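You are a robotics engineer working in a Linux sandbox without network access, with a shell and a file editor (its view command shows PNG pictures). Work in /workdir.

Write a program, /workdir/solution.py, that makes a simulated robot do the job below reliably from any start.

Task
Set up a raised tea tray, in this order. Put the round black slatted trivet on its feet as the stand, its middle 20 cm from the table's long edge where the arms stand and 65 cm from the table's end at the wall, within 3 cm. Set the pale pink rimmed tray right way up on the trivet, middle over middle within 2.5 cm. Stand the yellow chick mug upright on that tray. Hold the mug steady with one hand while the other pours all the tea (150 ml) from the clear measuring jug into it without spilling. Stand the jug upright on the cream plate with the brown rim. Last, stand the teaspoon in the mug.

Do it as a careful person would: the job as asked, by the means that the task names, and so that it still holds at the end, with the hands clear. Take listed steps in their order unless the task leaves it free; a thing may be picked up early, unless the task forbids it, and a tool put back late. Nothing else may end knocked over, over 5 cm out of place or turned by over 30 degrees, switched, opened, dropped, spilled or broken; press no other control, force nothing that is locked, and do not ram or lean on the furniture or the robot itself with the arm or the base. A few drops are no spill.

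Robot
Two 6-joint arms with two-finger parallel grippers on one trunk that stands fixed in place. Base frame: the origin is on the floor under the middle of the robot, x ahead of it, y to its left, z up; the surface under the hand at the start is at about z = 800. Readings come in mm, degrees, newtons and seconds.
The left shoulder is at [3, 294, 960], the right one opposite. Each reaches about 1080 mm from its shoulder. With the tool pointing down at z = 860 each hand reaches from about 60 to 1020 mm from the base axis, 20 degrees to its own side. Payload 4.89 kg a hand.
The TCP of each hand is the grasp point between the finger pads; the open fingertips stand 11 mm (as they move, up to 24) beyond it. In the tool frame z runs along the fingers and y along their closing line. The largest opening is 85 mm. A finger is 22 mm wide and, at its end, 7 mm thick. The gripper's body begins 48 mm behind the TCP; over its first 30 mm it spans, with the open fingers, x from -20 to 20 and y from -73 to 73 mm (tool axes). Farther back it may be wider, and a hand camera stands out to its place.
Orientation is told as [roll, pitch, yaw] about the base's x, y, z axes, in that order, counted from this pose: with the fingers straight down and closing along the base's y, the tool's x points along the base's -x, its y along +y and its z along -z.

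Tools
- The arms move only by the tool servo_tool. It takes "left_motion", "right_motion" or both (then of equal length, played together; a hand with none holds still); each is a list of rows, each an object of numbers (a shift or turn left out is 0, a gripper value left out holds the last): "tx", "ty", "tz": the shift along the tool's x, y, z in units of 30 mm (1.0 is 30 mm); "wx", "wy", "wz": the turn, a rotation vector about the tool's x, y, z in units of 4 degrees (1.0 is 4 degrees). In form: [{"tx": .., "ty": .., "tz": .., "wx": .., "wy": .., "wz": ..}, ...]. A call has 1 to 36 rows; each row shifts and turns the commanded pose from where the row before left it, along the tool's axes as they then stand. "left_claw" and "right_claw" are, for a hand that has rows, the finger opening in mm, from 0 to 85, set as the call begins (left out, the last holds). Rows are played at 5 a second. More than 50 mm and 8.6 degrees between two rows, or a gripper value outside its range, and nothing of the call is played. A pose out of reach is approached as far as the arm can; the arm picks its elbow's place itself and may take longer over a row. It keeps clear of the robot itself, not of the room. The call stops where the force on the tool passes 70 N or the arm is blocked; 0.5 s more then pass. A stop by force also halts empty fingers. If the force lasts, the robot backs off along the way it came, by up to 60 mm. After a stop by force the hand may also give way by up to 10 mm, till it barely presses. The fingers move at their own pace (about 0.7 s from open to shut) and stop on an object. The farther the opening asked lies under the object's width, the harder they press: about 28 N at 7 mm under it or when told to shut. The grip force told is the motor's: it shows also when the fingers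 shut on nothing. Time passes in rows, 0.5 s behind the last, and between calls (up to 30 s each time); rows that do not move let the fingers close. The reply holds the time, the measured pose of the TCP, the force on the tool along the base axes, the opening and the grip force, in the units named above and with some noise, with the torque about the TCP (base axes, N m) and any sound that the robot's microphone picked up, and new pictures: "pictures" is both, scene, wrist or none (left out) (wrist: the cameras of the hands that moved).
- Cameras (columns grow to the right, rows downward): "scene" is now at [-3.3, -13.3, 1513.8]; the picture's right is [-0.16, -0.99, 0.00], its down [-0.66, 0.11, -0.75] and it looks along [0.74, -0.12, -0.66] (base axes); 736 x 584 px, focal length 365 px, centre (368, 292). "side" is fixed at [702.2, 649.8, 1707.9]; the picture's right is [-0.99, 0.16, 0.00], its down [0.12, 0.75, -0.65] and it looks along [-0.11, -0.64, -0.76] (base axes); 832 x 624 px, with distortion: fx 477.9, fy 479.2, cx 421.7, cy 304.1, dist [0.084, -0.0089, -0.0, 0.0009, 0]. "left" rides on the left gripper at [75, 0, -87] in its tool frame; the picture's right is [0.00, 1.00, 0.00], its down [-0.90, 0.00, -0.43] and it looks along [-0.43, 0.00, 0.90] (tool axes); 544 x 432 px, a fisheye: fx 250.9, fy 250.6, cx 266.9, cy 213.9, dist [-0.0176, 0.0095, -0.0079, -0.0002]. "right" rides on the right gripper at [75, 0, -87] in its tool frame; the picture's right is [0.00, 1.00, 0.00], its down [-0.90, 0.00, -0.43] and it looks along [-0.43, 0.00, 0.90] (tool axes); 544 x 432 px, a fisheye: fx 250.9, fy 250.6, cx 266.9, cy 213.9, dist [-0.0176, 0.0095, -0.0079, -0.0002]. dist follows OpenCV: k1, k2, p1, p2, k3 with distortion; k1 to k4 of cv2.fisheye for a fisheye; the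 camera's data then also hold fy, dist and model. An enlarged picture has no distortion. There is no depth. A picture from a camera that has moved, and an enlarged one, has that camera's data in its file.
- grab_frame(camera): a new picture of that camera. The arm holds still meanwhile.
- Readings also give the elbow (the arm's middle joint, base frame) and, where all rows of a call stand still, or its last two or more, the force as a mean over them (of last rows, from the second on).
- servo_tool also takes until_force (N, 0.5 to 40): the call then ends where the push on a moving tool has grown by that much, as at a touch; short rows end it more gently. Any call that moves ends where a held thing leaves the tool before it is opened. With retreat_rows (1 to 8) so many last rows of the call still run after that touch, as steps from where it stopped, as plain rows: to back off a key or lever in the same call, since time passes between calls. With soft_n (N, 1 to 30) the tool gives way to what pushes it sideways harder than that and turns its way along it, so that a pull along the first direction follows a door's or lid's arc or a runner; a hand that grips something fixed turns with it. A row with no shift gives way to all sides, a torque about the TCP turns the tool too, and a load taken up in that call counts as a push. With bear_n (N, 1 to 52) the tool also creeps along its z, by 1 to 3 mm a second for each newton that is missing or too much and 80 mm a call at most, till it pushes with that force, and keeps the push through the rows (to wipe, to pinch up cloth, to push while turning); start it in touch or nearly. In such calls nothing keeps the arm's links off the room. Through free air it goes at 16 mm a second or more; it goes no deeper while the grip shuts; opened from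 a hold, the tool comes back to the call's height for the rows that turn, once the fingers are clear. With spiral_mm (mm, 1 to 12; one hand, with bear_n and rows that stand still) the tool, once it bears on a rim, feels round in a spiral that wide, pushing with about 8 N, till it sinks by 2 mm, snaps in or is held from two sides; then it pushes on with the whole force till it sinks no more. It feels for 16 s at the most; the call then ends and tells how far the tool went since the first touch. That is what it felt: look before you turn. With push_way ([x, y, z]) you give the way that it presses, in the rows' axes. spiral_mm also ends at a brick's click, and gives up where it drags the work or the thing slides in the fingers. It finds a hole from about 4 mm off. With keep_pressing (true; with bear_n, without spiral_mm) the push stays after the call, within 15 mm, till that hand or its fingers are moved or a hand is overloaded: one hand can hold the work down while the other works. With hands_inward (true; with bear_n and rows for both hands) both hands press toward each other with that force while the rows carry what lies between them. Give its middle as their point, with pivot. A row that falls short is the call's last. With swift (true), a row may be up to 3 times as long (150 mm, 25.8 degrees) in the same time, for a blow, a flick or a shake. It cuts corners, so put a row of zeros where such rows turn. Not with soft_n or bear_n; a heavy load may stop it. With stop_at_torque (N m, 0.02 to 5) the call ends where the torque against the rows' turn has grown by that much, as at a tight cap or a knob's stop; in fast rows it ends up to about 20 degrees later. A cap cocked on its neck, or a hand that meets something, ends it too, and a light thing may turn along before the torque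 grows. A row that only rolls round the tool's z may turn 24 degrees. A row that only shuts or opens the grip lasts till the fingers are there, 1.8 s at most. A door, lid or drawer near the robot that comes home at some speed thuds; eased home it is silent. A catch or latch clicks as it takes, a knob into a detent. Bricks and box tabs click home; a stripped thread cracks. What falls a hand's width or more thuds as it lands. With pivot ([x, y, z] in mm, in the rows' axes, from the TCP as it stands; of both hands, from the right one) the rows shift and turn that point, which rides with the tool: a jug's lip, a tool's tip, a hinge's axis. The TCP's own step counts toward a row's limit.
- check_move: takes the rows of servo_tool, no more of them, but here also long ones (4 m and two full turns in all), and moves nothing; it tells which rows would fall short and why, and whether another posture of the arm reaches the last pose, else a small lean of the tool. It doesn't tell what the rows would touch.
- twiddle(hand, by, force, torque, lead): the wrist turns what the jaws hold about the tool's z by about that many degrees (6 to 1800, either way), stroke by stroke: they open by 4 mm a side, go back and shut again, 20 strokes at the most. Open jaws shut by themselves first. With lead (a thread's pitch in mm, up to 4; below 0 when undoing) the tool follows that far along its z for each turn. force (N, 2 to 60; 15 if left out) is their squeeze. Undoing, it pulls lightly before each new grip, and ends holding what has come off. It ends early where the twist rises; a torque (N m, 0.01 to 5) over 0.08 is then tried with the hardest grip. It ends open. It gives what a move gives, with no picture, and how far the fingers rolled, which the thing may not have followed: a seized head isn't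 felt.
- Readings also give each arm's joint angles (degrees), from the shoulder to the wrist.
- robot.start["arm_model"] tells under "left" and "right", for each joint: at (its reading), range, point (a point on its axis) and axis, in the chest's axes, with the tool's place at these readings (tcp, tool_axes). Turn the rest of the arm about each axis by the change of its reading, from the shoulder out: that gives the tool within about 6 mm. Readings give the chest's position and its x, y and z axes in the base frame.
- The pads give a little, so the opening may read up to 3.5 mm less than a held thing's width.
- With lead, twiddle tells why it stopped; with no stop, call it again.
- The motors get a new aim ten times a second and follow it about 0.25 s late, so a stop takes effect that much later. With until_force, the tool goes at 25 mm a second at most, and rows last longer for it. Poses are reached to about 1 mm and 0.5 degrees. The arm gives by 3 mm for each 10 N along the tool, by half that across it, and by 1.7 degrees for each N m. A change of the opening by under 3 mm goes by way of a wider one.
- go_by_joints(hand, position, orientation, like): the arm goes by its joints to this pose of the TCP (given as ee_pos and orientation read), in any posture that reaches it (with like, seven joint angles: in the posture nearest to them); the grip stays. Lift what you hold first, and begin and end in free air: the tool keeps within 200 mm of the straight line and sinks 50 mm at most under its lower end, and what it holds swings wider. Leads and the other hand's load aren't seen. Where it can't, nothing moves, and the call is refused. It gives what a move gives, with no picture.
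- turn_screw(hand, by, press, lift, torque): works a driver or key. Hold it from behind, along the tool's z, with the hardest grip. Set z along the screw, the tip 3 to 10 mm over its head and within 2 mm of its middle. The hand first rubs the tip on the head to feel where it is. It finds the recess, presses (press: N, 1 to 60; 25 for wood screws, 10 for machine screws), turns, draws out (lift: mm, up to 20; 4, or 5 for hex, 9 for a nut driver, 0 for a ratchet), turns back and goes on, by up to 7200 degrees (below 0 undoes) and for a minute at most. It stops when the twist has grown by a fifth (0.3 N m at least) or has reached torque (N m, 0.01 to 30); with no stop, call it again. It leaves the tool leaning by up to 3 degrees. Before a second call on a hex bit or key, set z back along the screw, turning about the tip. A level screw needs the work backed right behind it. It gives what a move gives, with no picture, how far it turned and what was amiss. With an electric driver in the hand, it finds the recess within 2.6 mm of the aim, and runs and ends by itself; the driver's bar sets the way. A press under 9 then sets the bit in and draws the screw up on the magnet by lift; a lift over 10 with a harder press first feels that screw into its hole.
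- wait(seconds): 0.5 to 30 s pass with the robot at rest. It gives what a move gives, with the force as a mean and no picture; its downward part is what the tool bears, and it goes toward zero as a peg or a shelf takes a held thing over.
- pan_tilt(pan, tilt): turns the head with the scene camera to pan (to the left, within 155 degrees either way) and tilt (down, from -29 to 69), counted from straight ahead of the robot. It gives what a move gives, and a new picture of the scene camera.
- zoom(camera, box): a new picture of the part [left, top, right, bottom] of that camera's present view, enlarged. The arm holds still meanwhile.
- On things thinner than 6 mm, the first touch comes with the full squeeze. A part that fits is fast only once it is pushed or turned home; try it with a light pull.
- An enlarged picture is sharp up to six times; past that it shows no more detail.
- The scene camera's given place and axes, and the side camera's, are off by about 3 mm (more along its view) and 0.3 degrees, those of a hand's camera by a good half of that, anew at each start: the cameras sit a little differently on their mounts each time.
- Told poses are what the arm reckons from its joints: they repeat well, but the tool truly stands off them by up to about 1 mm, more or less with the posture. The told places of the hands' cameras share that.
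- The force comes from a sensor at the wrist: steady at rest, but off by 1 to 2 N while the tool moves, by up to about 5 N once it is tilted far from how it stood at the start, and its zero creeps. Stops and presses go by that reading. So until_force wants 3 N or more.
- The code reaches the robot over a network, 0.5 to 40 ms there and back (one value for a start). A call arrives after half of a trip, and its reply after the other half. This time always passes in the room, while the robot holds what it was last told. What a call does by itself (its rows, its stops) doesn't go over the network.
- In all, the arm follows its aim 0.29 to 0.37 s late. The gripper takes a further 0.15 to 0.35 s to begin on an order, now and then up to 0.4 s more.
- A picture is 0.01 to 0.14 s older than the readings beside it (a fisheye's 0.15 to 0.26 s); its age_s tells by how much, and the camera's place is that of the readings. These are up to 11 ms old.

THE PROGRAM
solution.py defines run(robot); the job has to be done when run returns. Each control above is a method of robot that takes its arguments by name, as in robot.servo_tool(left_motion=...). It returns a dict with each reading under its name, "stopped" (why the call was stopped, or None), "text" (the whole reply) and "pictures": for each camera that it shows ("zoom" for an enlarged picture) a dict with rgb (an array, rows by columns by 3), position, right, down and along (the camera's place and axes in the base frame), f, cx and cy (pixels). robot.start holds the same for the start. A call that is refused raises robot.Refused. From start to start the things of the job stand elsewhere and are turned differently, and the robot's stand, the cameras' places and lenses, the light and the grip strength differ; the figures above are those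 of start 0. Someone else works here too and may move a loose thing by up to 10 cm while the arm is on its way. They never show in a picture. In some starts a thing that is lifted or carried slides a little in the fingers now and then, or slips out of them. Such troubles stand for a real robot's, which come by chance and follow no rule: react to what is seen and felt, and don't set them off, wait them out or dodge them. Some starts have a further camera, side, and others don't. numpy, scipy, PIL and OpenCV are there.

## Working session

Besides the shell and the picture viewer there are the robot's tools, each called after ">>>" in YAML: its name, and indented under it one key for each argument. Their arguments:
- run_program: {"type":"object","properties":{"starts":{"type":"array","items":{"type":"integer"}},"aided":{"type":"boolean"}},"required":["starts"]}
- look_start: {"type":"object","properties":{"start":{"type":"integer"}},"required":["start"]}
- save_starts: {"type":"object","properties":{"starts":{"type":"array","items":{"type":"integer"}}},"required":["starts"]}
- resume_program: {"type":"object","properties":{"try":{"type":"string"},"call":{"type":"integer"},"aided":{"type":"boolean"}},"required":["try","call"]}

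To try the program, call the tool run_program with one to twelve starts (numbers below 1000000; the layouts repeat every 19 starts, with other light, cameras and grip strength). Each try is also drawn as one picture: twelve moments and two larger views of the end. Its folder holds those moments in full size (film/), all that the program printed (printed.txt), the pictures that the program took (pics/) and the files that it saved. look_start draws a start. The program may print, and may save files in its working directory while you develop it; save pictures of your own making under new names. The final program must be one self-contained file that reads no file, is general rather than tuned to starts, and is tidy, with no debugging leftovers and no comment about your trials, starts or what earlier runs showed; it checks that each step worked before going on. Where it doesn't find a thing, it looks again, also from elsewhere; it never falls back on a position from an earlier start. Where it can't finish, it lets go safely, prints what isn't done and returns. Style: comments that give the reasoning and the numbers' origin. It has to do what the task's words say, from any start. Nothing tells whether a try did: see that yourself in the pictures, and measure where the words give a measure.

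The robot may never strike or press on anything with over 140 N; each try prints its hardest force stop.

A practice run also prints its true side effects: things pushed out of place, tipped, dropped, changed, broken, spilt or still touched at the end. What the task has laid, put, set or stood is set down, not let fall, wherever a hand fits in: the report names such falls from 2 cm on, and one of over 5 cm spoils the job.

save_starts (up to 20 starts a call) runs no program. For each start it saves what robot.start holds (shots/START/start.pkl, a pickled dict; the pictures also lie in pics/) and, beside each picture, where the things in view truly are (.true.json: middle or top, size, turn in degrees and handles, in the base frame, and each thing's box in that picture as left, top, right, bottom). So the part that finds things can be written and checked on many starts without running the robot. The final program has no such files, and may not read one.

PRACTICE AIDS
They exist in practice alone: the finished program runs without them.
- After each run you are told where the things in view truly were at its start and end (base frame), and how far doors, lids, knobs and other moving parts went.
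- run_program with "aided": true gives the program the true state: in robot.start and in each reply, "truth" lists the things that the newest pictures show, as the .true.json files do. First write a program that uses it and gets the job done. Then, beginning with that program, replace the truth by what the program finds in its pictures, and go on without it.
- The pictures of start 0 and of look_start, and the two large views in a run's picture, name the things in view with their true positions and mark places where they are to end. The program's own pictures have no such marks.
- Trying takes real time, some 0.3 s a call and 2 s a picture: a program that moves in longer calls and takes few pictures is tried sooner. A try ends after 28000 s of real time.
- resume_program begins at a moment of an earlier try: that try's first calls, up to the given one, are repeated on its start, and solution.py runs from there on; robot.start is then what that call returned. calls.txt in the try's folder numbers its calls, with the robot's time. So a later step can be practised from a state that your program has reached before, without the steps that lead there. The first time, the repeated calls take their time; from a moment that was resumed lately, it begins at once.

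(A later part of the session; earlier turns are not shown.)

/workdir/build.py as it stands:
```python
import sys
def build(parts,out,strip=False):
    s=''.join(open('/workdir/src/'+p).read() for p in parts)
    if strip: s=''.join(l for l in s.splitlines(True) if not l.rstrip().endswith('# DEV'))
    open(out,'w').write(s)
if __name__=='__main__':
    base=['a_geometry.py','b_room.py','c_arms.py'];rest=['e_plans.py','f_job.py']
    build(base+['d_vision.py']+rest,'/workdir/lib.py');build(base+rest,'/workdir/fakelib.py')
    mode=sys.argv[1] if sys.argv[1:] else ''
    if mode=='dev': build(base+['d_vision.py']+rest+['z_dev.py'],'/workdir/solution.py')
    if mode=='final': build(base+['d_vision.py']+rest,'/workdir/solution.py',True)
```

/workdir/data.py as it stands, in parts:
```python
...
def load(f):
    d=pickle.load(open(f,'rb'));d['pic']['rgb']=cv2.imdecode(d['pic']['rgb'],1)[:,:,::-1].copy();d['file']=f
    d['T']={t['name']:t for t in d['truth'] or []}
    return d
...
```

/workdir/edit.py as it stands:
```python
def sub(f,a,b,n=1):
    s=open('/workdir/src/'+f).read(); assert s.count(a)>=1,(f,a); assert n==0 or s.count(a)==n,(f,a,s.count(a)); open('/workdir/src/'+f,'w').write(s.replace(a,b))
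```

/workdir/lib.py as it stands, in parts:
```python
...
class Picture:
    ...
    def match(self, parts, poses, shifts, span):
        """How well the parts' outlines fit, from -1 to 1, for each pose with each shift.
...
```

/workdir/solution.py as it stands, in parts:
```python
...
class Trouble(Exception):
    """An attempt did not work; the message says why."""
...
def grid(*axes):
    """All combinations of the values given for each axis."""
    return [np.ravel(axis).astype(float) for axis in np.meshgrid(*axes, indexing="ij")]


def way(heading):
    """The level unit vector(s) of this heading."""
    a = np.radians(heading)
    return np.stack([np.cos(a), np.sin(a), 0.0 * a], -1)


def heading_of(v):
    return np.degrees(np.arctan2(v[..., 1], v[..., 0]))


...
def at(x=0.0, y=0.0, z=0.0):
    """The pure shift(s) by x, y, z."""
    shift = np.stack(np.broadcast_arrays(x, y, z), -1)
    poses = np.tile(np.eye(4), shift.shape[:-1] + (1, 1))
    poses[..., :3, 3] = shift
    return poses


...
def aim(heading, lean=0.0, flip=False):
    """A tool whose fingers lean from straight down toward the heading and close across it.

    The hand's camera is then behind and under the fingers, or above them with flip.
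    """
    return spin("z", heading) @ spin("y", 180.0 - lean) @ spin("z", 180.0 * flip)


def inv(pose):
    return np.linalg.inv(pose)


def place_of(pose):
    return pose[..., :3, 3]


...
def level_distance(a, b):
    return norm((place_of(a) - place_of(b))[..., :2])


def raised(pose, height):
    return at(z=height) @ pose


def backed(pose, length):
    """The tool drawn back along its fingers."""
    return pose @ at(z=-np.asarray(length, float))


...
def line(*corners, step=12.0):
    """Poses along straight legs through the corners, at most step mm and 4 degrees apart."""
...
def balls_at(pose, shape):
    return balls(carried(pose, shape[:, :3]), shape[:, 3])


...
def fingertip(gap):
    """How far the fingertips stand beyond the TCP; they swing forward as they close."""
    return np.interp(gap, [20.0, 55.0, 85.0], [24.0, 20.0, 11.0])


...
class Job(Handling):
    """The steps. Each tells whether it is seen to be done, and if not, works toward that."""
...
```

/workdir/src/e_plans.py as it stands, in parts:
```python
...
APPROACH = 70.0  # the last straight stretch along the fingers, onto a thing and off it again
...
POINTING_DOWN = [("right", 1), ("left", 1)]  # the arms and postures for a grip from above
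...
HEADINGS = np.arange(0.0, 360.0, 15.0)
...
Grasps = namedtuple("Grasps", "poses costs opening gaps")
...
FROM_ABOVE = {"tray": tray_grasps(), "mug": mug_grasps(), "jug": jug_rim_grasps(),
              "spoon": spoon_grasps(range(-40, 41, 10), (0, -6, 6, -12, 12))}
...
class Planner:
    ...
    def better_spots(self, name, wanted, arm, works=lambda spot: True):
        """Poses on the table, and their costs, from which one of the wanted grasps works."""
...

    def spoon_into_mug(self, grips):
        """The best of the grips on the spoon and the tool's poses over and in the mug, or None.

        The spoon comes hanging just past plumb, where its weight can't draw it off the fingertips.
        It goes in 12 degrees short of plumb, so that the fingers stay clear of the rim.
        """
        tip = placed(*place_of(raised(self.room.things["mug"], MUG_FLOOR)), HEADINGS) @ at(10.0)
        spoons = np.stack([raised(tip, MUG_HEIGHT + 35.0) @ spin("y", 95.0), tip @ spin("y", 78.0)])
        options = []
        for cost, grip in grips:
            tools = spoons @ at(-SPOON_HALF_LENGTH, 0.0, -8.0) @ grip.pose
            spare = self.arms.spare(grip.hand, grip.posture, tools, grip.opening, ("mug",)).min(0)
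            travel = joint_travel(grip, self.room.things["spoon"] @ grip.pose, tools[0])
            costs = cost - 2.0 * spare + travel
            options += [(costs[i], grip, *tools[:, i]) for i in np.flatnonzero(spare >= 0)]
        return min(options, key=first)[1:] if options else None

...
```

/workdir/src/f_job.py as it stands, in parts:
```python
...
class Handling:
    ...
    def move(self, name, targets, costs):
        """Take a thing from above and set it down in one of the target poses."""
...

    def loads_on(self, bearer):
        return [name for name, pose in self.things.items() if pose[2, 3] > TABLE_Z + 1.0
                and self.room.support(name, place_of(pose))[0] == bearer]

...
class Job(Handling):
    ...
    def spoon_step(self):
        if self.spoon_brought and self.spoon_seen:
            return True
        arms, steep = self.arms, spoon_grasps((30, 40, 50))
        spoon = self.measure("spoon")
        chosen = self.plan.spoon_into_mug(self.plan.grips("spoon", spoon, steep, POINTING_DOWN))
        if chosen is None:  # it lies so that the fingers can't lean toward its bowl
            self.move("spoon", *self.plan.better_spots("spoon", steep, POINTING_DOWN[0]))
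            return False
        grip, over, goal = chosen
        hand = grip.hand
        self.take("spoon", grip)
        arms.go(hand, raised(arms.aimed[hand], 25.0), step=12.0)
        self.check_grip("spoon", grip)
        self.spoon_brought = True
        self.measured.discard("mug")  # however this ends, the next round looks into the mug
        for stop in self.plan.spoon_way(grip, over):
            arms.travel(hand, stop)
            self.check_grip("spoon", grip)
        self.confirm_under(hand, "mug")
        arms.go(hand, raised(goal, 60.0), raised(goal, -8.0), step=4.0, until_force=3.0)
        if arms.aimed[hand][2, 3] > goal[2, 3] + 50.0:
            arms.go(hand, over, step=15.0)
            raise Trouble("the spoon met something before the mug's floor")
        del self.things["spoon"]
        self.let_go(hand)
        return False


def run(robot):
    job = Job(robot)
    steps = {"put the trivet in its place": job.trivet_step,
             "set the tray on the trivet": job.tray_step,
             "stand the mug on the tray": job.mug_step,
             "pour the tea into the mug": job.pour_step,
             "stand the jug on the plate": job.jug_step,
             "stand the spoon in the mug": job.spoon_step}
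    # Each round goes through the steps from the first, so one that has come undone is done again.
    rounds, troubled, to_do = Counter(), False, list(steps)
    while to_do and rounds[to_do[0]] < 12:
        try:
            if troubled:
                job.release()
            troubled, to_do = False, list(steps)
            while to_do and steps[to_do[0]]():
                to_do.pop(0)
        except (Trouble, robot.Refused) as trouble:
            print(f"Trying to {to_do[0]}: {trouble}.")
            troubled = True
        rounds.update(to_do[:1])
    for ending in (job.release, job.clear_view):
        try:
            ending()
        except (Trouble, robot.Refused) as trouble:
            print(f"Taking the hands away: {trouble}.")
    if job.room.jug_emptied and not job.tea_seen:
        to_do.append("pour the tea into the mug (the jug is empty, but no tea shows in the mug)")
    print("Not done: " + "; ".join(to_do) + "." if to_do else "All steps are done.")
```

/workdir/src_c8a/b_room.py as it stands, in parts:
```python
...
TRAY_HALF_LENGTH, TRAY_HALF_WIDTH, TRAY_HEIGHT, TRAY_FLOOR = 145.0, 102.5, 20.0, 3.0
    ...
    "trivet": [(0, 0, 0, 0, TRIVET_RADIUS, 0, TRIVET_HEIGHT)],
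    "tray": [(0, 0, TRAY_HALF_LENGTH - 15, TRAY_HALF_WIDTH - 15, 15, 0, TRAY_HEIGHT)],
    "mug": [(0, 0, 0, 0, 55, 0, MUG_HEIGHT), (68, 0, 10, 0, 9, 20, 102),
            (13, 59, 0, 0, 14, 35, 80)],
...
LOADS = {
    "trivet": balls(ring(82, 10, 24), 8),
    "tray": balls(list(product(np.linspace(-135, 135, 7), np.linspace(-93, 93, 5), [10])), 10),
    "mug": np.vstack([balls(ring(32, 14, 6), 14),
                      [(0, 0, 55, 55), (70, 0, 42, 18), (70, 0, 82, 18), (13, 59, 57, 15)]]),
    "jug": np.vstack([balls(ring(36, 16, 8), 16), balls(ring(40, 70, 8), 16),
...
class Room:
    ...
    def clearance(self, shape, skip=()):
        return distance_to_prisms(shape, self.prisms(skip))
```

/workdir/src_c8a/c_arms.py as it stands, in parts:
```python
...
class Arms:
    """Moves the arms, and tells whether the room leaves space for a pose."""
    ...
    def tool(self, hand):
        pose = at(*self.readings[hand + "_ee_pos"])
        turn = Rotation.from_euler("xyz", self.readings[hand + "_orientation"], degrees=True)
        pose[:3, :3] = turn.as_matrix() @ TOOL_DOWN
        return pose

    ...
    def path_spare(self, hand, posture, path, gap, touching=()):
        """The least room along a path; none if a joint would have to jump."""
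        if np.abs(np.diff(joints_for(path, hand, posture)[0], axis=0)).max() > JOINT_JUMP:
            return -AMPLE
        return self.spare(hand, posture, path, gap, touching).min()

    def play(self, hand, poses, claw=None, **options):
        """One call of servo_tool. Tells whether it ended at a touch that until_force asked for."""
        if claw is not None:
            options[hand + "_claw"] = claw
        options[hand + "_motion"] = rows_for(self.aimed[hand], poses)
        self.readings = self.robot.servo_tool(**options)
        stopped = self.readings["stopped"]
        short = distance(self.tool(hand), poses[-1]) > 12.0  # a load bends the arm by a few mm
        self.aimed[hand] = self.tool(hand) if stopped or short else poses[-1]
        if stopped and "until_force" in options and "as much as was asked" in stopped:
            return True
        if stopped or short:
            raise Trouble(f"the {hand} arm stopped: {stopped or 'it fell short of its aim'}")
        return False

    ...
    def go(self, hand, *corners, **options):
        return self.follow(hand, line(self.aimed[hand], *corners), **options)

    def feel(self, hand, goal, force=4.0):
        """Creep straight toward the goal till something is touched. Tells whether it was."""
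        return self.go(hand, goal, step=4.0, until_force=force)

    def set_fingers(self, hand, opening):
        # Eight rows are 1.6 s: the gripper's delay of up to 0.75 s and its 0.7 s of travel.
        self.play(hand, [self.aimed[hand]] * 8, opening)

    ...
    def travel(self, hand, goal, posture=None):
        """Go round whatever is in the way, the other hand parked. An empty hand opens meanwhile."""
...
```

>>> run_program:
  starts: [186,187,188,189,190,191,192,193,194,195,196,197]

```text
start 186: the program ran to its end; ended at 416 s after 175 calls; force stops 0; side effects: none; picture: runs/032_start186/film.png
truly, at the start (base frame, mm): trivet middle [554.0, 104.0, 809.0], turned 25.0 degrees; back table top [690.0, 134.0, 800.0], turned 90.0 degrees; small tray middle [528.0, -375.0, 810.0], turned 90.0 degrees; chick mug middle [742.0, -547.0, 857.0], turned 6.0 degrees; measuring jug middle [803.0, 110.0, 872.0], turned -98.0 degrees; side plate middle [810.0, 341.0, 809.0], turned -68.0 degrees; teaspoon middle [780.0, -318.0, 807.0], turned 163.0 degrees
truly, at the end (base frame, mm): trivet middle [578.0, 23.0, 809.0], turned 22.0 degrees; back table top [690.0, 134.0, 800.0], turned 90.0 degrees; small tray middle [576.0, 26.0, 828.0], turned 75.0 degrees; chick mug middle [576.0, 8.0, 878.0], turned -21.0 degrees; measuring jug middle [812.0, 354.0, 877.0], turned 76.0 degrees; side plate middle [810.0, 341.0, 809.0], turned -68.0 degrees; teaspoon middle [575.0, 44.0, 892.0], turned -101.0 degrees
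truly, parts that move: lamp head turns from -30 (shut) to 50 (open) degrees: -0.4 at the start, -0.4 to -0.4 on the way, -0.4 at the end; lamp button slides from 0 (shut) to 2 (open) mm: -0 at the start, -0 to -0 on the way, -0 at the end; thermometer button slides from 0 (shut) to 2 (open) mm: -0 at the start, -0 to -0 on the way, -0 at the end
All steps are done.

start 187: the program ran to its end; ended at 447 s after 183 calls; force stops 0; side effects: none; picture: runs/032_start187/film.png
truly, at the start (base frame, mm): trivet middle [694.0, 277.0, 809.0], turned -176.0 degrees; back table top [790.0, 134.0, 800.0], turned 90.0 degrees; small tray middle [600.0, -284.0, 810.0], turned 90.0 degrees; chick mug middle [886.0, -494.0, 857.0], turned -120.0 degrees; measuring jug middle [918.0, -191.0, 872.0], turned 85.0 degrees; side plate middle [936.0, 372.0, 809.0], turned 42.0 degrees; teaspoon middle [747.0, -324.0, 807.0], turned 77.0 degrees
truly, at the end (base frame, mm): trivet middle [680.0, 21.0, 809.0], turned -177.0 degrees; back table top [790.0, 134.0, 800.0], turned 90.0 degrees; small tray middle [683.0, 23.0, 828.0], turned 90.0 degrees; chick mug middle [683.0, 16.0, 878.0], turned -17.0 degrees; measuring jug middle [936.0, 385.0, 877.0], turned 92.0 degrees; side plate middle [936.0, 372.0, 809.0], turned 42.0 degrees; teaspoon middle [691.0, 23.0, 893.0], turned 134.0 degrees
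truly, parts that move: thermometer button slides from 0 (shut) to 2 (open) mm: -0 at the start, -0 to -0 on the way, -0 at the end; lamp head turns from -30 (shut) to 50 (open) degrees: -0.4 at the start, -0.4 to -0.4 on the way, -0.4 at the end; lamp button slides from 0 (shut) to 2 (open) mm: -0 at the start, -0 to -0 on the way, -0 at the end
Trying to stand the mug on the tray: the mug is no longer seen where it was.
All steps are done.

start 188: the program ran to its end; ended at 395 s after 161 calls; force stops 0; side effects: none; picture: runs/032_start188/film.png
truly, at the start (base frame, mm): trivet middle [657.0, 95.0, 809.0], turned 79.0 degrees; back table top [740.0, 84.0, 800.0], turned 90.0 degrees; small tray middle [622.0, -425.0, 810.0], turned 90.0 degrees; chick mug middle [861.0, -437.0, 857.0], turned -178.0 degrees; measuring jug middle [878.0, 34.0, 872.0], turned -180.0 degrees; side plate middle [908.0, 347.0, 809.0], turned -87.0 degrees; teaspoon middle [944.0, -174.0, 807.0], turned 53.0 degrees
truly, at the end (base frame, mm): trivet middle [627.0, -34.0, 809.0], turned 79.0 degrees; back table top [740.0, 84.0, 800.0], turned 90.0 degrees; small tray middle [627.0, -33.0, 828.0], turned 90.0 degrees; chick mug middle [631.0, -50.0, 878.0], turned -21.0 degrees; measuring jug middle [901.0, 332.0, 877.0], turned -116.0 degrees; side plate middle [908.0, 347.0, 809.0], turned -87.0 degrees; teaspoon middle [639.0, -39.0, 892.0], turned 148.0 degrees
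truly, parts that move: thermometer button slides from 0 (shut) to 2 (open) mm: -0 at the start, -0 to -0 on the way, -0 at the end; lamp head turns from -30 (shut) to 50 (open) degrees: -0.4 at the start, -0.4 to -0.4 on the way, -0.4 at the end; lamp button slides from 0 (shut) to 2 (open) mm: -0 at the start, -0 to -0 on the way, -0 at the end
All steps are done.

start 189: the program ran to its end; ended at 422 s after 175 calls; force stops 0; side effects: none; picture: runs/032_start189/film.png
truly, at the start (base frame, mm): trivet middle [552.0, 60.0, 809.0], turned -113.0 degrees; back table top [740.0, 84.0, 800.0], turned 90.0 degrees; small tray middle [662.0, -400.0, 810.0], turned 90.0 degrees; chick mug middle [891.0, -390.0, 857.0], turned -88.0 degrees; measuring jug middle [905.0, -28.0, 872.0], turned -64.0 degrees; side plate middle [837.0, 257.0, 809.0], turned -80.0 degrees; teaspoon middle [915.0, -239.0, 807.0], turned 158.0 degrees
truly, at the end (base frame, mm): trivet middle [631.0, -26.0, 809.0], turned -115.0 degrees; back table top [740.0, 84.0, 800.0], turned 90.0 degrees; small tray middle [627.0, -26.0, 828.0], turned 90.0 degrees; chick mug middle [631.0, -42.0, 878.0], turned -18.0 degrees; measuring jug middle [832.0, 276.0, 877.0], turned 105.0 degrees; side plate middle [837.0, 257.0, 809.0], turned -80.0 degrees; teaspoon middle [640.0, -20.0, 892.0], turned -165.0 degrees
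truly, parts that move: lamp head turns from -30 (shut) to 50 (open) degrees: -0.4 at the start, -0.4 to -0.4 on the way, -0.4 at the end; lamp button slides from 0 (shut) to 2 (open) mm: -0 at the start, -0 to -0 on the way, -0 at the end; thermometer button slides from 0 (shut) to 2 (open) mm: -0 at the start, -0 to -0 on the way, -0 at the end
All steps are done.

start 190: the program ran to its end; ended at 803 s after 348 calls; force stops 0; side effects: none; picture: runs/032_start190/film.png
truly, at the start (base frame, mm): trivet middle [508.0, 70.0, 809.0], turned -96.0 degrees; back table top [740.0, 134.0, 800.0], turned 90.0 degrees; small tray middle [579.0, -463.0, 810.0], turned 90.0 degrees; chick mug middle [819.0, -469.0, 857.0], turned 176.0 degrees; measuring jug middle [893.0, 63.0, 872.0], turned -176.0 degrees; side plate middle [822.0, 307.0, 809.0], turned 27.0 degrees; teaspoon middle [838.0, -85.0, 807.0], turned -176.0 degrees
truly, at the end (base frame, mm): trivet middle [627.0, 21.0, 809.0], turned -96.0 degrees; back table top [740.0, 134.0, 800.0], turned 90.0 degrees; small tray middle [622.0, 17.0, 828.0], turned 75.0 degrees; chick mug middle [631.0, 3.0, 878.0], turned -20.0 degrees; measuring jug middle [820.0, 325.0, 877.0], turned 100.0 degrees; side plate middle [822.0, 307.0, 809.0], turned 27.0 degrees; teaspoon middle [620.0, 1.0, 892.0], turned 60.0 degrees
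truly, parts that move: lamp head turns from -30 (shut) to 50 (open) degrees: -0.4 at the start, -0.4 to -0.4 on the way, -0.4 at the end; lamp button slides from 0 (shut) to 2 (open) mm: -0 at the start, -0 to -0 on the way, -0 at the end; thermometer button slides from 0 (shut) to 2 (open) mm: -0 at the start, -0 to -0 on the way, -0 at the end
Trying to set the tray on the trivet: the tray is no longer seen where it was.
Trying to stand the spoon in the mug: the right arm stopped: stopped in row 22 (right hand): the held thing left the tool; the commanded pose is now the measured one.
Trying to stand the spoon in the mug: the right arm stopped: stopped in row 13 (right hand): the held thing left the tool; the commanded pose is now the measured one.
Trying to stand the spoon in the mug: the right arm stopped: stopped in row 17 (right hand): the held thing left the tool; the commanded pose is now the measured one.
Trying to stand the spoon in the mug: the right arm stopped: stopped in row 11 (right hand): the held thing left the tool; the commanded pose is now the measured one.
Trying to stand the spoon in the mug: the right arm stopped: stopped in row 29 (right hand): the held thing left the tool; the commanded pose is now the measured one.
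Trying to stand the spoon in the mug: the spoon is not between the fingers (gap 0.0 mm).
All steps are done.

start 191: the program ran to its end; ended at 654 s after 287 calls; force stops 0; side effects: none; picture: runs/032_start191/film.png
truly, at the start (base frame, mm): trivet middle [717.0, 206.0, 809.0], turned -125.0 degrees; back table top [790.0, 134.0, 800.0], turned 90.0 degrees; small tray middle [596.0, -394.0, 810.0], turned 90.0 degrees; chick mug middle [873.0, -420.0, 857.0], turned 73.0 degrees; measuring jug middle [965.0, -85.0, 872.0], turned -4.0 degrees; side plate middle [1000.0, 235.0, 809.0], turned -86.0 degrees; teaspoon middle [972.0, -255.0, 807.0], turned -112.0 degrees
truly, at the end (base frame, mm): trivet middle [682.0, 22.0, 809.0], turned -124.0 degrees; back table top [790.0, 134.0, 800.0], turned 90.0 degrees; small tray middle [688.0, 26.0, 828.0], turned 90.0 degrees; chick mug middle [692.0, 6.0, 878.0], turned -22.0 degrees; measuring jug middle [1003.0, 243.0, 877.0], turned 88.0 degrees; side plate middle [1000.0, 235.0, 809.0], turned -87.0 degrees; teaspoon middle [697.0, 46.0, 892.0], turned -108.0 degrees
truly, parts that move: thermometer button slides from 0 (shut) to 2 (open) mm: -0 at the start, -0 to -0 on the way, -0 at the end; lamp head turns from -30 (shut) to 50 (open) degrees: -0.4 at the start, -0.4 to -0.4 on the way, -0.4 at the end; lamp button slides from 0 (shut) to 2 (open) mm: -0 at the start, -0 to -0 on the way, -0 at the end
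Trying to put the trivet in its place: the trivet is no longer seen where it was.
Trying to set the tray on the trivet: the right arm stopped: stopped in row 12 (right hand): the held thing left the tool; the commanded pose is now the measured one.
Trying to stand the spoon in the mug: the spoon is not between the fingers (gap 0.0 mm).
Trying to stand the spoon in the mug: the right arm stopped: stopped in row 25 (right hand): the held thing left the tool; the commanded pose is now the measured one.
All steps are done.

start 192: the program ran to its end; ended at 446 s after 182 calls; force stops 0; side effects: none; picture: runs/032_start192/film.png
truly, at the start (base frame, mm): trivet middle [621.0, 10.0, 809.0], turned -128.0 degrees; back table top [790.0, 84.0, 800.0], turned 90.0 degrees; small tray middle [553.0, -410.0, 810.0], turned 90.0 degrees; chick mug middle [896.0, -426.0, 857.0], turned 62.0 degrees; measuring jug middle [922.0, -30.0, 872.0], turned -59.0 degrees; side plate middle [893.0, 262.0, 809.0], turned -88.0 degrees; teaspoon middle [757.0, -244.0, 807.0], turned -29.0 degrees
truly, at the end (base frame, mm): trivet middle [679.0, -28.0, 809.0], turned -127.0 degrees; back table top [790.0, 84.0, 800.0], turned 90.0 degrees; small tray middle [682.0, -27.0, 828.0], turned 90.0 degrees; chick mug middle [681.0, -41.0, 878.0], turned -28.0 degrees; measuring jug middle [890.0, 249.0, 877.0], turned -79.0 degrees; side plate middle [893.0, 262.0, 809.0], turned -88.0 degrees; teaspoon middle [694.0, -30.0, 892.0], turned 148.0 degrees
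truly, parts that move: lamp head turns from -30 (shut) to 50 (open) degrees: -0.4 at the start, -0.4 to -0.4 on the way, -0.4 at the end; lamp button slides from 0 (shut) to 2 (open) mm: -0 at the start, -0 to -0 on the way, -0 at the end; thermometer button slides from 0 (shut) to 2 (open) mm: -0 at the start, -0 to -0 on the way, -0 at the end
Trying to stand the spoon in the mug: the right arm stopped: stopped in row 7 (right hand): the held thing left the tool; the commanded pose is now the measured one.
All steps are done.

start 193: the program ran to its end; ended at 398 s after 161 calls; force stops 0; side effects: none; picture: runs/032_start193/film.png
truly, at the start (base frame, mm): trivet middle [550.0, 286.0, 809.0], turned 178.0 degrees; back table top [740.0, 134.0, 800.0], turned 90.0 degrees; small tray middle [503.0, -284.0, 810.0], turned 90.0 degrees; chick mug middle [801.0, -560.0, 857.0], turned 58.0 degrees; measuring jug middle [832.0, 52.0, 872.0], turned 107.0 degrees; side plate middle [904.0, 445.0, 809.0], turned -28.0 degrees; teaspoon middle [844.0, -128.0, 807.0], turned 27.0 degrees
truly, at the end (base frame, mm): trivet middle [626.0, 26.0, 809.0], turned 177.0 degrees; back table top [740.0, 134.0, 800.0], turned 90.0 degrees; small tray middle [626.0, 25.0, 828.0], turned 90.0 degrees; chick mug middle [611.0, 15.0, 878.0], turned -52.0 degrees; measuring jug middle [892.0, 458.0, 877.0], turned 134.0 degrees; side plate middle [904.0, 445.0, 809.0], turned -28.0 degrees; teaspoon middle [628.0, 22.0, 892.0], turned 136.0 degrees
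truly, parts that move: lamp head turns from -30 (shut) to 50 (open) degrees: -0.4 at the start, -0.4 to -0.4 on the way, -0.4 at the end; lamp button slides from 0 (shut) to 2 (open) mm: -0 at the start, -0 to -0 on the way, -0 at the end; thermometer button slides from 0 (shut) to 2 (open) mm: -0 at the start, -0 to -0 on the way, -0 at the end
All steps are done.

start 194: the program ran to its end; ended at 390 s after 160 calls; force stops 0; side effects: none; picture: runs/032_start194/film.png
truly, at the start (base frame, mm): trivet middle [600.0, 300.0, 809.0], turned 90.0 degrees; back table top [740.0, 184.0, 800.0], turned 90.0 degrees; small tray middle [593.0, -242.0, 810.0], turned 90.0 degrees; chick mug middle [768.0, -499.0, 857.0], turned 1.0 degrees; measuring jug middle [843.0, 55.0, 872.0], turned -23.0 degrees; side plate middle [842.0, 342.0, 809.0], turned -148.0 degrees; teaspoon middle [832.0, -280.0, 807.0], turned -95.0 degrees
truly, at the end (base frame, mm): trivet middle [632.0, 73.0, 809.0], turned 92.0 degrees; back table top [740.0, 184.0, 800.0], turned 90.0 degrees; small tray middle [634.0, 74.0, 828.0], turned 90.0 degrees; chick mug middle [645.0, 60.0, 878.0], turned -7.0 degrees; measuring jug middle [843.0, 358.0, 877.0], turned 91.0 degrees; side plate middle [842.0, 342.0, 809.0], turned -148.0 degrees; teaspoon middle [647.0, 89.0, 892.0], turned -117.0 degrees
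truly, parts that move: lamp head turns from -30 (shut) to 50 (open) degrees: -0.4 at the start, -0.4 to -0.4 on the way, -0.4 at the end; lamp button slides from 0 (shut) to 2 (open) mm: -0 at the start, -0 to -0 on the way, -0 at the end; thermometer button slides from 0 (shut) to 2 (open) mm: -0 at the start, -0 to -0 on the way, -0 at the end
All steps are done.

start 195: the program ran to its end; ended at 347 s after 144 calls; force stops 0; side effects: none; picture: runs/032_start195/film.png
truly, at the start (base frame, mm): trivet middle [647.0, 309.0, 809.0], turned 101.0 degrees; back table top [790.0, 134.0, 800.0], turned 90.0 degrees; small tray middle [667.0, -268.0, 810.0], turned 90.0 degrees; chick mug middle [908.0, -332.0, 857.0], turned 45.0 degrees; measuring jug middle [908.0, 55.0, 872.0], turned 64.0 degrees; side plate middle [932.0, 305.0, 809.0], turned -123.0 degrees; teaspoon middle [908.0, -161.0, 807.0], turned 22.0 degrees
truly, at the end (base frame, mm): trivet middle [681.0, 23.0, 809.0], turned 100.0 degrees; back table top [790.0, 134.0, 800.0], turned 90.0 degrees; small tray middle [682.0, 23.0, 828.0], turned 90.0 degrees; chick mug middle [683.0, 1.0, 878.0], turned -27.0 degrees; measuring jug middle [930.0, 322.0, 877.0], turned 106.0 degrees; side plate middle [932.0, 305.0, 809.0], turned -123.0 degrees; teaspoon middle [691.0, 8.0, 892.0], turned 134.0 degrees
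truly, parts that move: lamp head turns from -30 (shut) to 50 (open) degrees: -0.4 at the start, -0.4 to -0.4 on the way, -0.4 at the end; lamp button slides from 0 (shut) to 2 (open) mm: -0 at the start, -0 to -0 on the way, -0 at the end; thermometer button slides from 0 (shut) to 2 (open) mm: -0 at the start, -0 to -0 on the way, -0 at the end
All steps are done.

start 196: the program ran to its end; ended at 385 s after 162 calls; force stops 0; side effects: none; picture: runs/032_start196/film.png
truly, at the start (base frame, mm): trivet middle [279.0, 219.0, 809.0], turned -176.0 degrees; back table top [490.0, 184.0, 800.0], turned 90.0 degrees; small tray middle [336.0, -183.0, 810.0], turned 90.0 degrees; chick mug middle [502.0, -510.0, 857.0], turned 132.0 degrees; measuring jug middle [619.0, 87.0, 872.0], turned -125.0 degrees; side plate middle [587.0, 329.0, 809.0], turned 130.0 degrees; teaspoon middle [655.0, -298.0, 807.0], turned -124.0 degrees; lamp head middle [702.0, -402.0, 1135.0], turned to -0.4 degrees (shut -30.0, open 50.0)
truly, at the end (base frame, mm): trivet middle [378.0, 78.0, 809.0], turned -178.0 degrees; back table top [490.0, 184.0, 800.0], turned 90.0 degrees; small tray middle [381.0, 79.0, 828.0], turned 90.0 degrees; chick mug middle [383.0, 66.0, 878.0], turned -26.0 degrees; measuring jug middle [581.0, 339.0, 877.0], turned 119.0 degrees; side plate middle [587.0, 329.0, 809.0], turned 130.0 degrees; teaspoon middle [382.0, 102.0, 893.0], turned -90.0 degrees; lamp head middle [702.0, -402.0, 1135.0], turned to -0.4 degrees (shut -30.0, open 50.0)
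truly, parts that move: lamp head turns from -30 (shut) to 50 (open) degrees: -0.4 at the start, -0.4 to -0.4 on the way, -0.4 at the end; lamp button slides from 0 (shut) to 2 (open) mm: -0 at the start, -0 to -0 on the way, -0 at the end; thermometer button slides from 0 (shut) to 2 (open) mm: -0 at the start, -0 to -0 on the way, -0 at the end
All steps are done.

start 197: the program ran to its end; ended at 420 s after 176 calls; force stops 0; side effects: none; picture: runs/032_start197/film.png
truly, at the start (base frame, mm): trivet middle [530.0, 152.0, 809.0], turned 103.0 degrees; back table top [690.0, 84.0, 800.0], turned 90.0 degrees; small tray middle [531.0, -295.0, 810.0], turned 90.0 degrees; chick mug middle [768.0, -489.0, 857.0], turned -169.0 degrees; measuring jug middle [872.0, -17.0, 872.0], turned 113.0 degrees; side plate middle [777.0, 328.0, 809.0], turned 91.0 degrees; teaspoon middle [761.0, -312.0, 807.0], turned -168.0 degrees; lamp head middle [903.0, -502.0, 1135.0], turned to -0.4 degrees (shut -30.0, open 50.0)
truly, at the end (base frame, mm): trivet middle [580.0, -27.0, 809.0], turned 103.0 degrees; back table top [690.0, 84.0, 800.0], turned 90.0 degrees; small tray middle [581.0, -27.0, 828.0], turned 90.0 degrees; chick mug middle [580.0, -44.0, 878.0], turned -19.0 degrees; measuring jug middle [770.0, 346.0, 877.0], turned 121.0 degrees; side plate middle [777.0, 328.0, 809.0], turned 91.0 degrees; teaspoon middle [577.0, -9.0, 892.0], turned -92.0 degrees
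truly, parts that move: lamp head turns from -30 (shut) to 50 (open) degrees: -0.4 at the start, -0.4 to -0.4 on the way, -0.4 at the end; lamp button slides from 0 (shut) to 2 (open) mm: -0 at the start, -0 to -0 on the way, -0 at the end; thermometer button slides from 0 (shut) to 2 (open) mm: -0 at the start, -0 to -0 on the way, -0 at the end
All steps are done.
```

```bash
cd /workdir; cat held.py; python held.py 'runs/0[23][0189]_*' 2>&1 | cut -c1-170 | tail -70
```

```text
import sys,glob,re
for run in sorted(glob.glob('runs/'+sys.argv[1])):
    L=open(run+'/log.txt').read().split('\n');out=[];last=None;call=''
    for l in L:
        if re.match(r' *\d+ ',l): call=l
        m=re.match(r' +@@ (\w+) off \[(.*)\] tilt (\d+) \(supposed (\w+)\) gap ([\d.]+) low (.*)',l)
        if m:
            off=[int(float(x)) for x in m[2].split(',')];sup=0 if m[4]=='nan' else int(m[4]);v=(m[1],off,int(m[3])-sup)
            if last is None or last[0]!=v[0] or max(abs(a-b) for a,b in zip(off,last[1]))>3 or abs(v[2]-last[2])>2:
                w=call.split()
                out.append(f"{'|' if last is None or last[0]!=v[0] else ''}{w[0]}:{m[1]}{off}t{v[2]}g{m[5]}".replace(' ','')+('*LEFT' if 'left the' in call else ''));last=v
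    print(run[5:],' '.join(out))
```

```bash
cd /workdir; ls runs/032_start190/ | head -30; cat runs/032_start190/calls.txt | sed -n '140,350p' | cut -c1-150 | grep -v -E "grab_frame|pan_tilt|zoom" | head -60
```

```text
calls.txt
film
film.png
pics
printed.txt
solution.py
141 335.0 s servo_tool
143 343.7 s servo_tool
144 349.0 s servo_tool
145 352.2 s servo_tool
147 355.8 s servo_tool
149 358.9 s servo_tool
151 361.4 s servo_tool
152 362.6 s servo_tool
153 365.5 s servo_tool
154 367.4 s servo_tool
155 372.8 s servo_tool
156 375.7 s servo_tool
157 377.7 s servo_tool
158 379.6 s servo_tool
160 382.7 s servo_tool
161 386.0 s servo_tool
163 389.6 s servo_tool
165 392.6 s servo_tool
167 395.2 s servo_tool
168 396.4 s servo_tool
169 399.3 s servo_tool
170 401.1 s servo_tool
171 402.8 s servo_tool
172 409.6 s servo_tool
173 411.6 s servo_tool
174 414.7 s servo_tool
175 417.3 s servo_tool
176 419.4 s servo_tool
177 422.7 s servo_tool
179 425.7 s servo_tool
181 430.8 s servo_tool
188 441.8 s servo_tool
190 449.5 s servo_tool
191 452.5 s servo_tool
193 456.2 s servo_tool
195 459.4 s servo_tool
197 461.8 s servo_tool
198 463.1 s servo_tool
199 465.7 s servo_tool
200 467.6 s servo_tool
201 470.9 s servo_tool
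202 473.4 s servo_tool
203 476.0 s servo_tool
204 478.1 s servo_tool
205 480.6 s servo_tool
207 483.4 s servo_tool
208 486.4 s servo_tool
210 489.9 s servo_tool
212 493.0 s servo_tool
214 495.4 s servo_tool
215 496.7 s servo_tool
216 499.5 s servo_tool
217 501.4 s servo_tool
218 503.0 s servo_tool
219 510.2 s servo_tool
220 512.2 s servo_tool
221 516.0 s servo_tool
222 518.7 s servo_tool
223 520.7 s servo_tool
224 523.7 s servo_tool
```

```bash
cd /workdir; python held.py '0[23][0189]_*' 2>&1 | cut -c1-520 | grep -E "LEFT" | tail -40
```

```text
020_start122 |35:tray[-2,0,-6]t4g3.1 40:tray[-2,0,0]t0g3.1 |56:mug[1,-6,-4]t4g8.8 62:mug[-1,-9,-5]t0g36.3 |80:jug[-2,1,2]t0g4.8 105:jug[2,0,-4]t2g10.1 120:jug[-1,-1,-6]t-1g32.8 |156:spoon[-1,-1,-17]t13g0.0*LEFT 171:spoon[-3,-3,0]t87g2.7 174:spoon[-3,-11,-3]t13g27.9 188:spoon[-2,0,0]t11g7.6 190:spoon[-78,17,-158]t160g0.0*LEFT 209:spoon[4,0,1]t176g8.0 228:spoon[2,-1,1]t22g7.6 234:spoon[5,0,-15]t36g27.9
028_start151 |35:tray[0,1,-6]t4g3.0 40:tray[0,1,-1]t0g3.0 |55:mug[0,-1,2]t1g7.6 |78:jug[0,-5,3]t-1g5.7 81:jug[0,-4,-1]t0g36.1 104:jug[1,2,-2]t2g9.5 |144:spoon[-3,1,1]t1g7.6 162:spoon[-8,-1,-43]t5g0.0*LEFT 177:spoon[0,0,0]t5g7.6 179:spoon[-4,0,-1]t2g7.2 187:spoon[-3,-1,-13]t-7g28.1
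028_start157 |36:tray[1,0,-8]t5g3.3 37:tray[-84,6,-49]t0g0.0*LEFT 52:tray[-3,0,-9]t5g3.3 53:tray[-2,1,-16]t6g3.0 57:tray[-2,2,-5]t0g3.0 |72:mug[2,-2,-1]t0g8.1 |106:jug[1,-2,-2]t3g10.0 121:jug[-1,-4,-6]t0g33.3 |146:spoon[0,0,2]t1g7.8 156:spoon[6,1,-10]t-7g27.4
030_start170 |35:tray[2,0,-9]t5g3.2 36:tray[83,10,-49]t0g0.0*LEFT 51:tray[-3,0,-10]t5g3.2 52:tray[-3,1,-16]t6g2.8 56:tray[-2,2,-6]t0g2.8 |71:mug[1,-2,2]t0g8.0 72:mug[1,-4,-5]t2g6.8 |95:jug[-4,0,2]t1g3.6 96:jug[-2,1,-23]t1g4.4 122:jug[1,-2,-6]t2g10.8 127:jug[0,-6,-3]t1g9.6 |163:spoon[1,-1,0]t0g8.0 182:spoon[-3,-1,0]t0g7.6 190:spoon[-2,-1,-9]t-8g28.4
030_start176 |36:tray[1,-1,-8]t5g3.0 41:tray[1,-2,0]t0g3.0 |56:mug[2,-3,0]t0g8.4 |90:jug[0,-2,-3]t2g9.5 |130:spoon[-1,0,1]t0g7.6 132:spoon[90,2,-126]t-73g0.0*LEFT 151:spoon[-1,-3,-16]t16g8.4 152:spoon[-1,-5,-20]t18g0.0*LEFT 167:spoon[0,0,0]t18g8.0 168:spoon[2,10,-21]t13g0.0*LEFT 183:spoon[1,-1,1]t12g8.0 202:spoon[-1,-1,0]t1g7.6 204:spoon[202,56,-65]t-71g0.0*LEFT
030_start178 |36:tray[0,0,-7]t4g3.2 41:tray[1,1,-1]t0g3.2 |56:mug[0,0,-1]t0g8.0 |80:jug[1,2,1]t0g4.1 81:jug[4,-1,1]t4g3.2 83:jug[10,1,-3]t0g36.0 105:jug[0,-5,-3]t2g10.0 120:jug[-3,-2,-7]t0g33.2 |156:spoon[-5,1,0]t19g7.1 175:spoon[61,-13,-77]t-45g0.0*LEFT 192:spoon[-5,0,1]t4g7.1 211:spoon[-3,0,0]t0g7.1 219:spoon[7,0,-8]t-8g28.1
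031_start136 |37:tray[-1,1,-8]t5g3.1 38:tray[71,-25,-50]t0g0.0*LEFT 55:tray[2,-1,-9]t5g3.1 56:tray[1,-1,-15]t5g2.9 60:tray[3,-3,-5]t-1g2.9 |76:mug[1,-2,2]t1g10.8 |99:jug[1,1,3]t0g5.3 125:jug[0,-4,-2]t2g9.6 132:jug[1,-8,0]t2g9.6 |165:spoon[0,0,1]t1g7.7 175:spoon[7,-6,-2]t-7g28.1
031_start159 |45:tray[2,-1,-6]t4g3.1 50:tray[1,-1,0]t0g3.1 |65:mug[0,-1,-1]t0g8.2 66:mug[-1,-10,-12]t10g6.1 71:mug[-2,-17,-15]t0g36.0 |89:jug[-2,2,0]t0g4.4 129:jug[0,2,-4]t0g32.6 |154:spoon[-4,0,0]t1g7.1 157:spoon[-4,-1,1]t5g27.9 173:spoon[-29,0,-144]t-21g0.0*LEFT 192:spoon[-4,0,1]t4g7.1 211:spoon[-4,1,0]t0g7.1 219:spoon[6,2,-7]t-6g27.9
031_start176 |36:tray[-2,1,-9]t5g3.0 37:tray[85,-5,-50]t0g0.0*LEFT 52:tray[3,-1,-7]t5g3.0 57:tray[3,-1,0]t0g3.0 |79:mug[2,1,3]t0g8.4 |113:jug[0,-2,-3]t2g9.9 |153:spoon[-1,1,-17]t5g0.0*LEFT 168:spoon[-3,0,1]t5g7.6 170:spoon[61,6,-27]t-47g0.0*LEFT 188:spoon[0,0,0]t0g7.6 189:spoon[-10,-1,-43]t5g0.0*LEFT 204:spoon[-2,0,1]t5g7.6 206:spoon[-2,0,1]t0g7.6 214:spoon[-2,-1,-10]t-8g28.5
031_start181 |36:tray[-1,0,-6]t4g3.1 37:tray[-79,9,-29]t0g0.0*LEFT 52:tray[-2,-1,-6]t4g3.1 57:tray[-2,0,-1]t0g3.1 |72:mug[0,1,3]t0g8.8 |95:jug[-1,-1,2]t1g5.4 121:jug[1,2,-3]t2g9.9 128:jug[1,-4,-3]t2g9.5 |161:spoon[2,0,-1]t1g7.5 178:spoon[-5,3,-19]t13g0.0 193:spoon[-4,0,0]t13g7.1 195:spoon[-3,0,1]t0g7.1 197:spoon[217,103,64]t81g0.0*LEFT 219:spoon[9,1,2]t178g8.5 221:spoon[8,0,2]t-12g8.5 227:spoon[8,0,2]t18g8.5 228:spoon[8,0,1]t22g8.5 229:spoon[9,-1,-17]t38g28.6
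031_start184 |36:tray[3,0,-7]t4g3.2 37:tray[3,1,-14]t6g3.2 41:tray[3,2,-3]t0g2.8 |56:mug[2,-1,0]t0g8.0 |79:jug[-1,1,0]t1g3.2 112:jug[1,-5,-3]t2g9.7 120:jug[2,-3,-6]t-1g32.8 |156:spoon[-5,1,1]t17g7.6 173:spoon[0,1,1]t18g7.6 175:spoon[-1,0,0]t1g7.6 176:spoon[200,-21,-79]t81g0.0*LEFT 197:spoon[2,0,-5]t172g7.6 199:spoon[0,-1,-6]t-18g7.6 205:spoon[-1,-1,-6]t11g7.6 206:spoon[-1,-1,-6]t16g7.6 207:spoon[12,-4,21]t-8g28.0
```

```bash
cd /workdir; cat > losses.py <<'EOF'
import sys,glob,re
import numpy as np
for run in sorted(glob.glob('runs/'+sys.argv[1])):
    try: L=open(run+'/log.txt').read().split('\n')
    except: continue
    t0=None;sp=None;tray=None
    for i,l in enumerate(L):
        m=re.match(r' *(\d+) +([\d.]+) (\S+) ([lr]) n(\d+) (\[.*?\])',l)
        t=re.match(r' +small tray \(\[(.*?)\]',l)
        if t: tray=eval(t[1])
        if not m: continue
        if m[3].startswith('spoon') and m[3].endswith('set_fingers') and 'close_on' in m[3]: t0=float(m[2]);p0=np.array(eval(m[6]))
        if m[3].startswith('spoon') and 'left the' in l:
            p=np.array(eval(m[6]));land=[re.match(r' +teaspoon \(\[(.*?)\]',k) for k in L[i:i+14]];land=[eval(k[1]) for k in land if k]
            print(run[5:],m[3][:28].ljust(28),f"t {float(m[2])-t0:5.1f} rows {m[5]:>2} tcp z {p[2]:.0f} from tray {np.round(p[:2]-tray[:2])} landed", np.round(np.array(land[-1][:2])-tray[:2]) if land else None, land[-1][2] if land else '')
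EOF
python losses.py '0[123]*'
```

```text
015_start2 spoon>travel                 t   4.5 rows 25 tcp z 869 from tray [  86. -203.] landed None 
018_start102 spoon                        t   4.0 rows  5 tcp z 869 from tray [ 198. -261.] landed [ 186. -279.] 807.0
018_start103 spoon>move>set_down>carry    t   4.7 rows 11 tcp z 847 from tray [  52. -290.] landed [  91. -332.] 807.0
018_start106 spoon>travel                 t   5.9 rows 25 tcp z 952 from tray [ 113. -194.] landed [ 148. -239.] 807.0
020_start122 spoon>move>take              t   2.3 rows  6 tcp z 844 from tray [ 243. -377.] landed [ 221. -362.] 807.0
020_start122 spoon>travel                 t   6.0 rows 28 tcp z 965 from tray [  62. -253.] landed [ 117. -337.] 808.0
022_start128 spoon>move>set_down>carry    t   4.9 rows 11 tcp z 847 from tray [ 214. -191.] landed [ 239. -207.] 807.0
022_start129 spoon>move>set_down>carry    t   6.1 rows 18 tcp z 847 from tray [ 227. -312.] landed [ 224. -312.] 807.0
024_start136 spoon>travel                 t   7.5 rows 30 tcp z 929 from tray [ 214. -163.] landed [ 229. -196.] 807.0
028_start151 spoon                        t   3.9 rows  5 tcp z 868 from tray [ 209. -190.] landed [ 210. -162.] 807.0
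030_start176 spoon>travel                 t  10.1 rows 30 tcp z 952 from tray [ 205. -209.] landed [ 263. -312.] 807.0
030_start176 spoon>move>set_down>carry    t   3.0 rows 14 tcp z 845 from tray [ 256. -339.] landed [ 264. -315.] 807.0
030_start176 spoon>move>set_down>carry    t   4.2 rows 15 tcp z 846 from tray [ 255. -347.] landed [ 260. -319.] 807.0
030_start176 spoon>travel                 t  14.9 rows 18 tcp z 1050 from tray [  99. -113.] landed [  64. -165.] 807.0
030_start178 spoon>travel                 t   6.8 rows 23 tcp z 938 from tray [ 139. -332.] landed [ 150. -349.] 807.0
031_start159 spoon>travel                 t   5.8 rows 23 tcp z 960 from tray [ 134. -297.] landed [ 178. -258.] 807.0
031_start176 spoon>take                   t   2.2 rows  6 tcp z 843 from tray [ 202. -205.] landed [ 230. -193.] 807.0
031_start176 spoon>travel                 t   6.7 rows 30 tcp z 895 from tray [ 107. -250.] landed [ 161. -239.] 807.0
031_start176 spoon                        t   3.9 rows  5 tcp z 867 from tray [ 132. -260.] landed [ 154. -245.] 807.0
031_start181 spoon>travel                 t  14.6 rows 20 tcp z 1060 from tray [ 119. -256.] landed [  61. -344.] 808.0
031_start184 spoon>travel                 t  12.6 rows  7 tcp z 1032 from tray [  97. -355.] landed [ 188. -279.] 808.0
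```

```bash
cd /workdir; cp -r src src_c8b; cat > e1.py <<'EOF'
from edit import sub
sub('b_room.py','''    "tray": [(0, 0, TRAY_HALF_LENGTH - 15, TRAY_HALF_WIDTH - 15, 15, 0, TRAY_HEIGHT)],
''','''    "tray": [(0, 0, TRAY_HALF_LENGTH, TRAY_HALF_WIDTH, 0, 0, 0),  # its underside and its rim
             *((x * (TRAY_HALF_LENGTH - 4), y * (TRAY_HALF_WIDTH - 4), 135 * y * y, 93 * x * x, 4, 0,
                TRAY_HEIGHT) for x, y in ((1, 0), (-1, 0), (0, 1), (0, -1)))],
''')
sub('e_plans.py','''    def spoon_into_mug(self, grips):''','''    def drag(self, name, spots):
        """Where shut fingers can press on a flat thing, and the shift toward the first free spot."""
        here, touching = self.room.things[name], (name, "table")
        along, heading, lean = grid((-55, -25, 45), HEADINGS[::2], (0, 25, 50))
        presses = backed(at(along, 0.0, 8.0) @ aim(heading, lean), fingertip(0.0))
        grips = self.grips(name, here, Grasps(presses, 0.3 * lean, 0.0, None), POINTING_DOWN)
        for spot, (_, grip) in product(spots[:40], grips[:10]):
            course = line(here, at(*(80.0 * way(heading_of(place_of(spot) - place_of(here))))) @ here)
            room = self.room.clearance(balls_at(course, LOADS[name]), touching)
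            if room.min() > min(room[0], 10.0) - 3.0 and self.arms.path_spare(
                    grip.hand, grip.posture, course @ grip.pose, 0.0, touching) >= 0:
                return grip, course[-1]
        raise Trouble(f"no fingers reach the {name}")

    def spoon_into_mug(self, grips):''')
sub('f_job.py','''            self.move("spoon", *self.plan.better_spots("spoon", steep, POINTING_DOWN[0]))
            return False
''','''            spots, costs = self.plan.better_spots("spoon", steep, POINTING_DOWN[0])
            if self.plan.grips("spoon", spoon, FROM_ABOVE["spoon"], POINTING_DOWN):
                self.move("spoon", spots, costs)
            else:
                self.drag("spoon", *self.plan.drag("spoon", spots))
            return False
''')
sub('f_job.py','''    def loads_on(self, bearer):''','''    def drag(self, name, press, end):
        """Draw a thing out from where no grip fits, under the tips of the shut fingers."""
        arms, hand, goal = self.arms, press.hand, self.things[name] @ press.pose
        arms.travel(hand, raised(goal, APPROACH), press.posture)
        arms.set_fingers(hand, 0.0)
        self.measured.discard(name)
        arms.feel(hand, raised(goal, -12.0), 3.0)
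        shift = end @ inv(self.things[name])
        # Rubber holds it better than the table does, so a light push is enough.
        arms.go(hand, shift @ arms.aimed[hand], step=5.0, bear_n=4.0, push_way=(-goal[2, :3]).tolist())
        arms.go(hand, raised(arms.aimed[hand], APPROACH), step=15.0)
        self.things[name] = end

    def loads_on(self, bearer):''')
sub('c_arms.py','''        self.aimed[hand] = self.tool(hand) if stopped or short else poses[-1]
''','''        self.aimed[hand] = self.tool(hand) if stopped or short or "bear_n" in options else poses[-1]
''')
sub('f_job.py','rounds[to_do[0]] < 12','rounds[to_do[0]] < 20')
EOF
python e1.py; cat > src/z_fault2.py <<'EOF'


# ---- rehearsal of recoveries: let go of the spoon on its way to the mug
_follow = Arms.follow
_run2 = run


def run(robot):
    rng = np.random.default_rng(int(abs(robot.start["pictures"]["scene"]["rgb"].astype(float).sum())) % 100000)
    todo = list(rng.uniform(50, 240, 4))

    def follow(s, hand, path, step=40.0, turn=7.0, claw=None, **o):
        held = s.holding[hand]
        if held and held[0] == "spoon" and todo and path[-1][2, 3] > 1000 and level_distance(path[0], path[-1]) > 200 and level_distance(path[-1] @ inv(held[1]), s.room.things["mug"]) < 40:
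            left = todo.pop(0); things = path @ inv(held[1])
            i = max(1, int(np.argmax(level_distance(things, things[-1]) < left)))
            _follow(s, hand, path[:i + 1], step, turn)
            s.set_fingers(hand, 16.0); s.set_fingers(hand, 0.0)
            t = {t["name"]: t for t in s.readings["truth"]}
            sp = t.get("teaspoon")
            raise Trouble(f"[let go at {np.round(place_of(things[i]) - place_of(s.room.things['tray']))[:2].tolist()} -> " + (f"{np.round(np.array(sp['centre']) - place_of(s.room.things['tray'])).tolist()} yaw {sp['yaw']} tilt {sp['tilt']} {sp['foot_top_z']}]" if sp else "?]"))
        return _follow(s, hand, path, step, turn, claw, **o)
    Arms.follow = follow
    _run2(robot)
EOF
python build.py dev; cat src/z_fault2.py >> solution.py; bash fk.sh 0 19
```

```text
ok 19 of 19
```

```bash
cd /workdir; cat > src/z_resume.py <<'EOF'


# ---- resume with the state of a logged picture
_init = Job.__init__


def _resumed(job, robot):
    st = _pickle.load(open(open('/workdir/resume.txt').read().strip(), 'rb'))['state']
    robot.start["pictures"] = dict(robot.start.get("pictures") or {}); robot.start["pictures"].setdefault("scene", {"position": np.array([-3., -13, 1514])})
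    _init(job, robot)
    job.room.corner = st['corner']; job.things.update(st['things']); job.room.jug_emptied = job.jug_tipped = job.tea_seen = st['emptied']
    job.measured |= {"trivet", "tray", "plate", "jug", "mug"}


Job.__init__ = _resumed
EOF
python build.py dev; cat src/z_resume.py >> solution.py; grep -E "^ *2[01][0-9] " runs/030_start176/log.txt | cut -c1-110; ls runs/030_start176/p2*
```

```text
200  446.4 spoon>take r n6 [860.6, -320.7, 844.3] [-0.1, -29.8, 29.5] F[0.4, 1.8, 0.5] M[-0.26, 0.17, -0.03] g
201  448.0 spoon r n5 [860.7, -320.8, 868.9] [-0.1, -29.8, 29.5] F[0.6, 2.0, 0.7] M[-0.3, 0.21, -0.03] gap 7.6
202  454.5 spoon>travel r n29 [880.5, -298.9, 938.1] [-0.4, 47.9, 119.8] F[-1.2, 2.8, 0.4] M[-0.1, 0.01, 0.03]
203  456.5 spoon>travel r n7 [880.4, -299.8, 1051.7] [-0.3, 47.9, 119.8] F[-1.5, 2.3, 0.0] M[-0.09, -0.03, 0.0
204  459.5 spoon>travel r n18 [774.0, -83.8, 1050.4] [0.3, 46.2, 120.2] F[0.7, 1.4, -1.2] M[-0.15, 0.09, -0.06
205  462.3 release>let_go>set_fingers r n8 [773.8, -82.7, 1052.3] [0.0, 46.4, 120.1] F[-0.8, 2.1, 0.3] M[-0.1,
206  464.4 release>let_go r n7 [748.0, -38.7, 1100.0] [0.0, 46.4, 120.1] F[-1.0, 2.5, -0.3] M[-0.17, -0.01, 0.
207  466.4 mug>measure>look_down>travel r n7 [646.0, 67.0, 1032.3] [-0.3, 16.0, 120.1] F[-0.4, 1.3, 0.5] M[-0.
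208  466.4 mug>measure>look_down>from_hand
209  468.8 spoon>measure>look_down>travel r n7 [759.2, -57.4, 938.1] [-0.4, 15.8, 120.0] F[-1.3, 1.3, 0.9] M[-
210  468.8 spoon>measure>look_down>from_hand
211  470.7 spoon>measure>look_down>travel r n4 [715.2, -96.0, 937.2] [-0.4, 15.8, 120.0] F[-0.2, 1.9, 0.7] M[-
212  470.7 spoon>measure>look_down>from_hand
213  476.6 clear_view>park>travel r n20 [298.1, -349.4, 1268.8] [-0.1, -0.5, -0.1] F[0.0, 0.9, 0.7] M[-0.12, 0
runs/030_start176/p208_right.pkl
runs/030_start176/p210_right.pkl
runs/030_start176/p212_right.pkl
```

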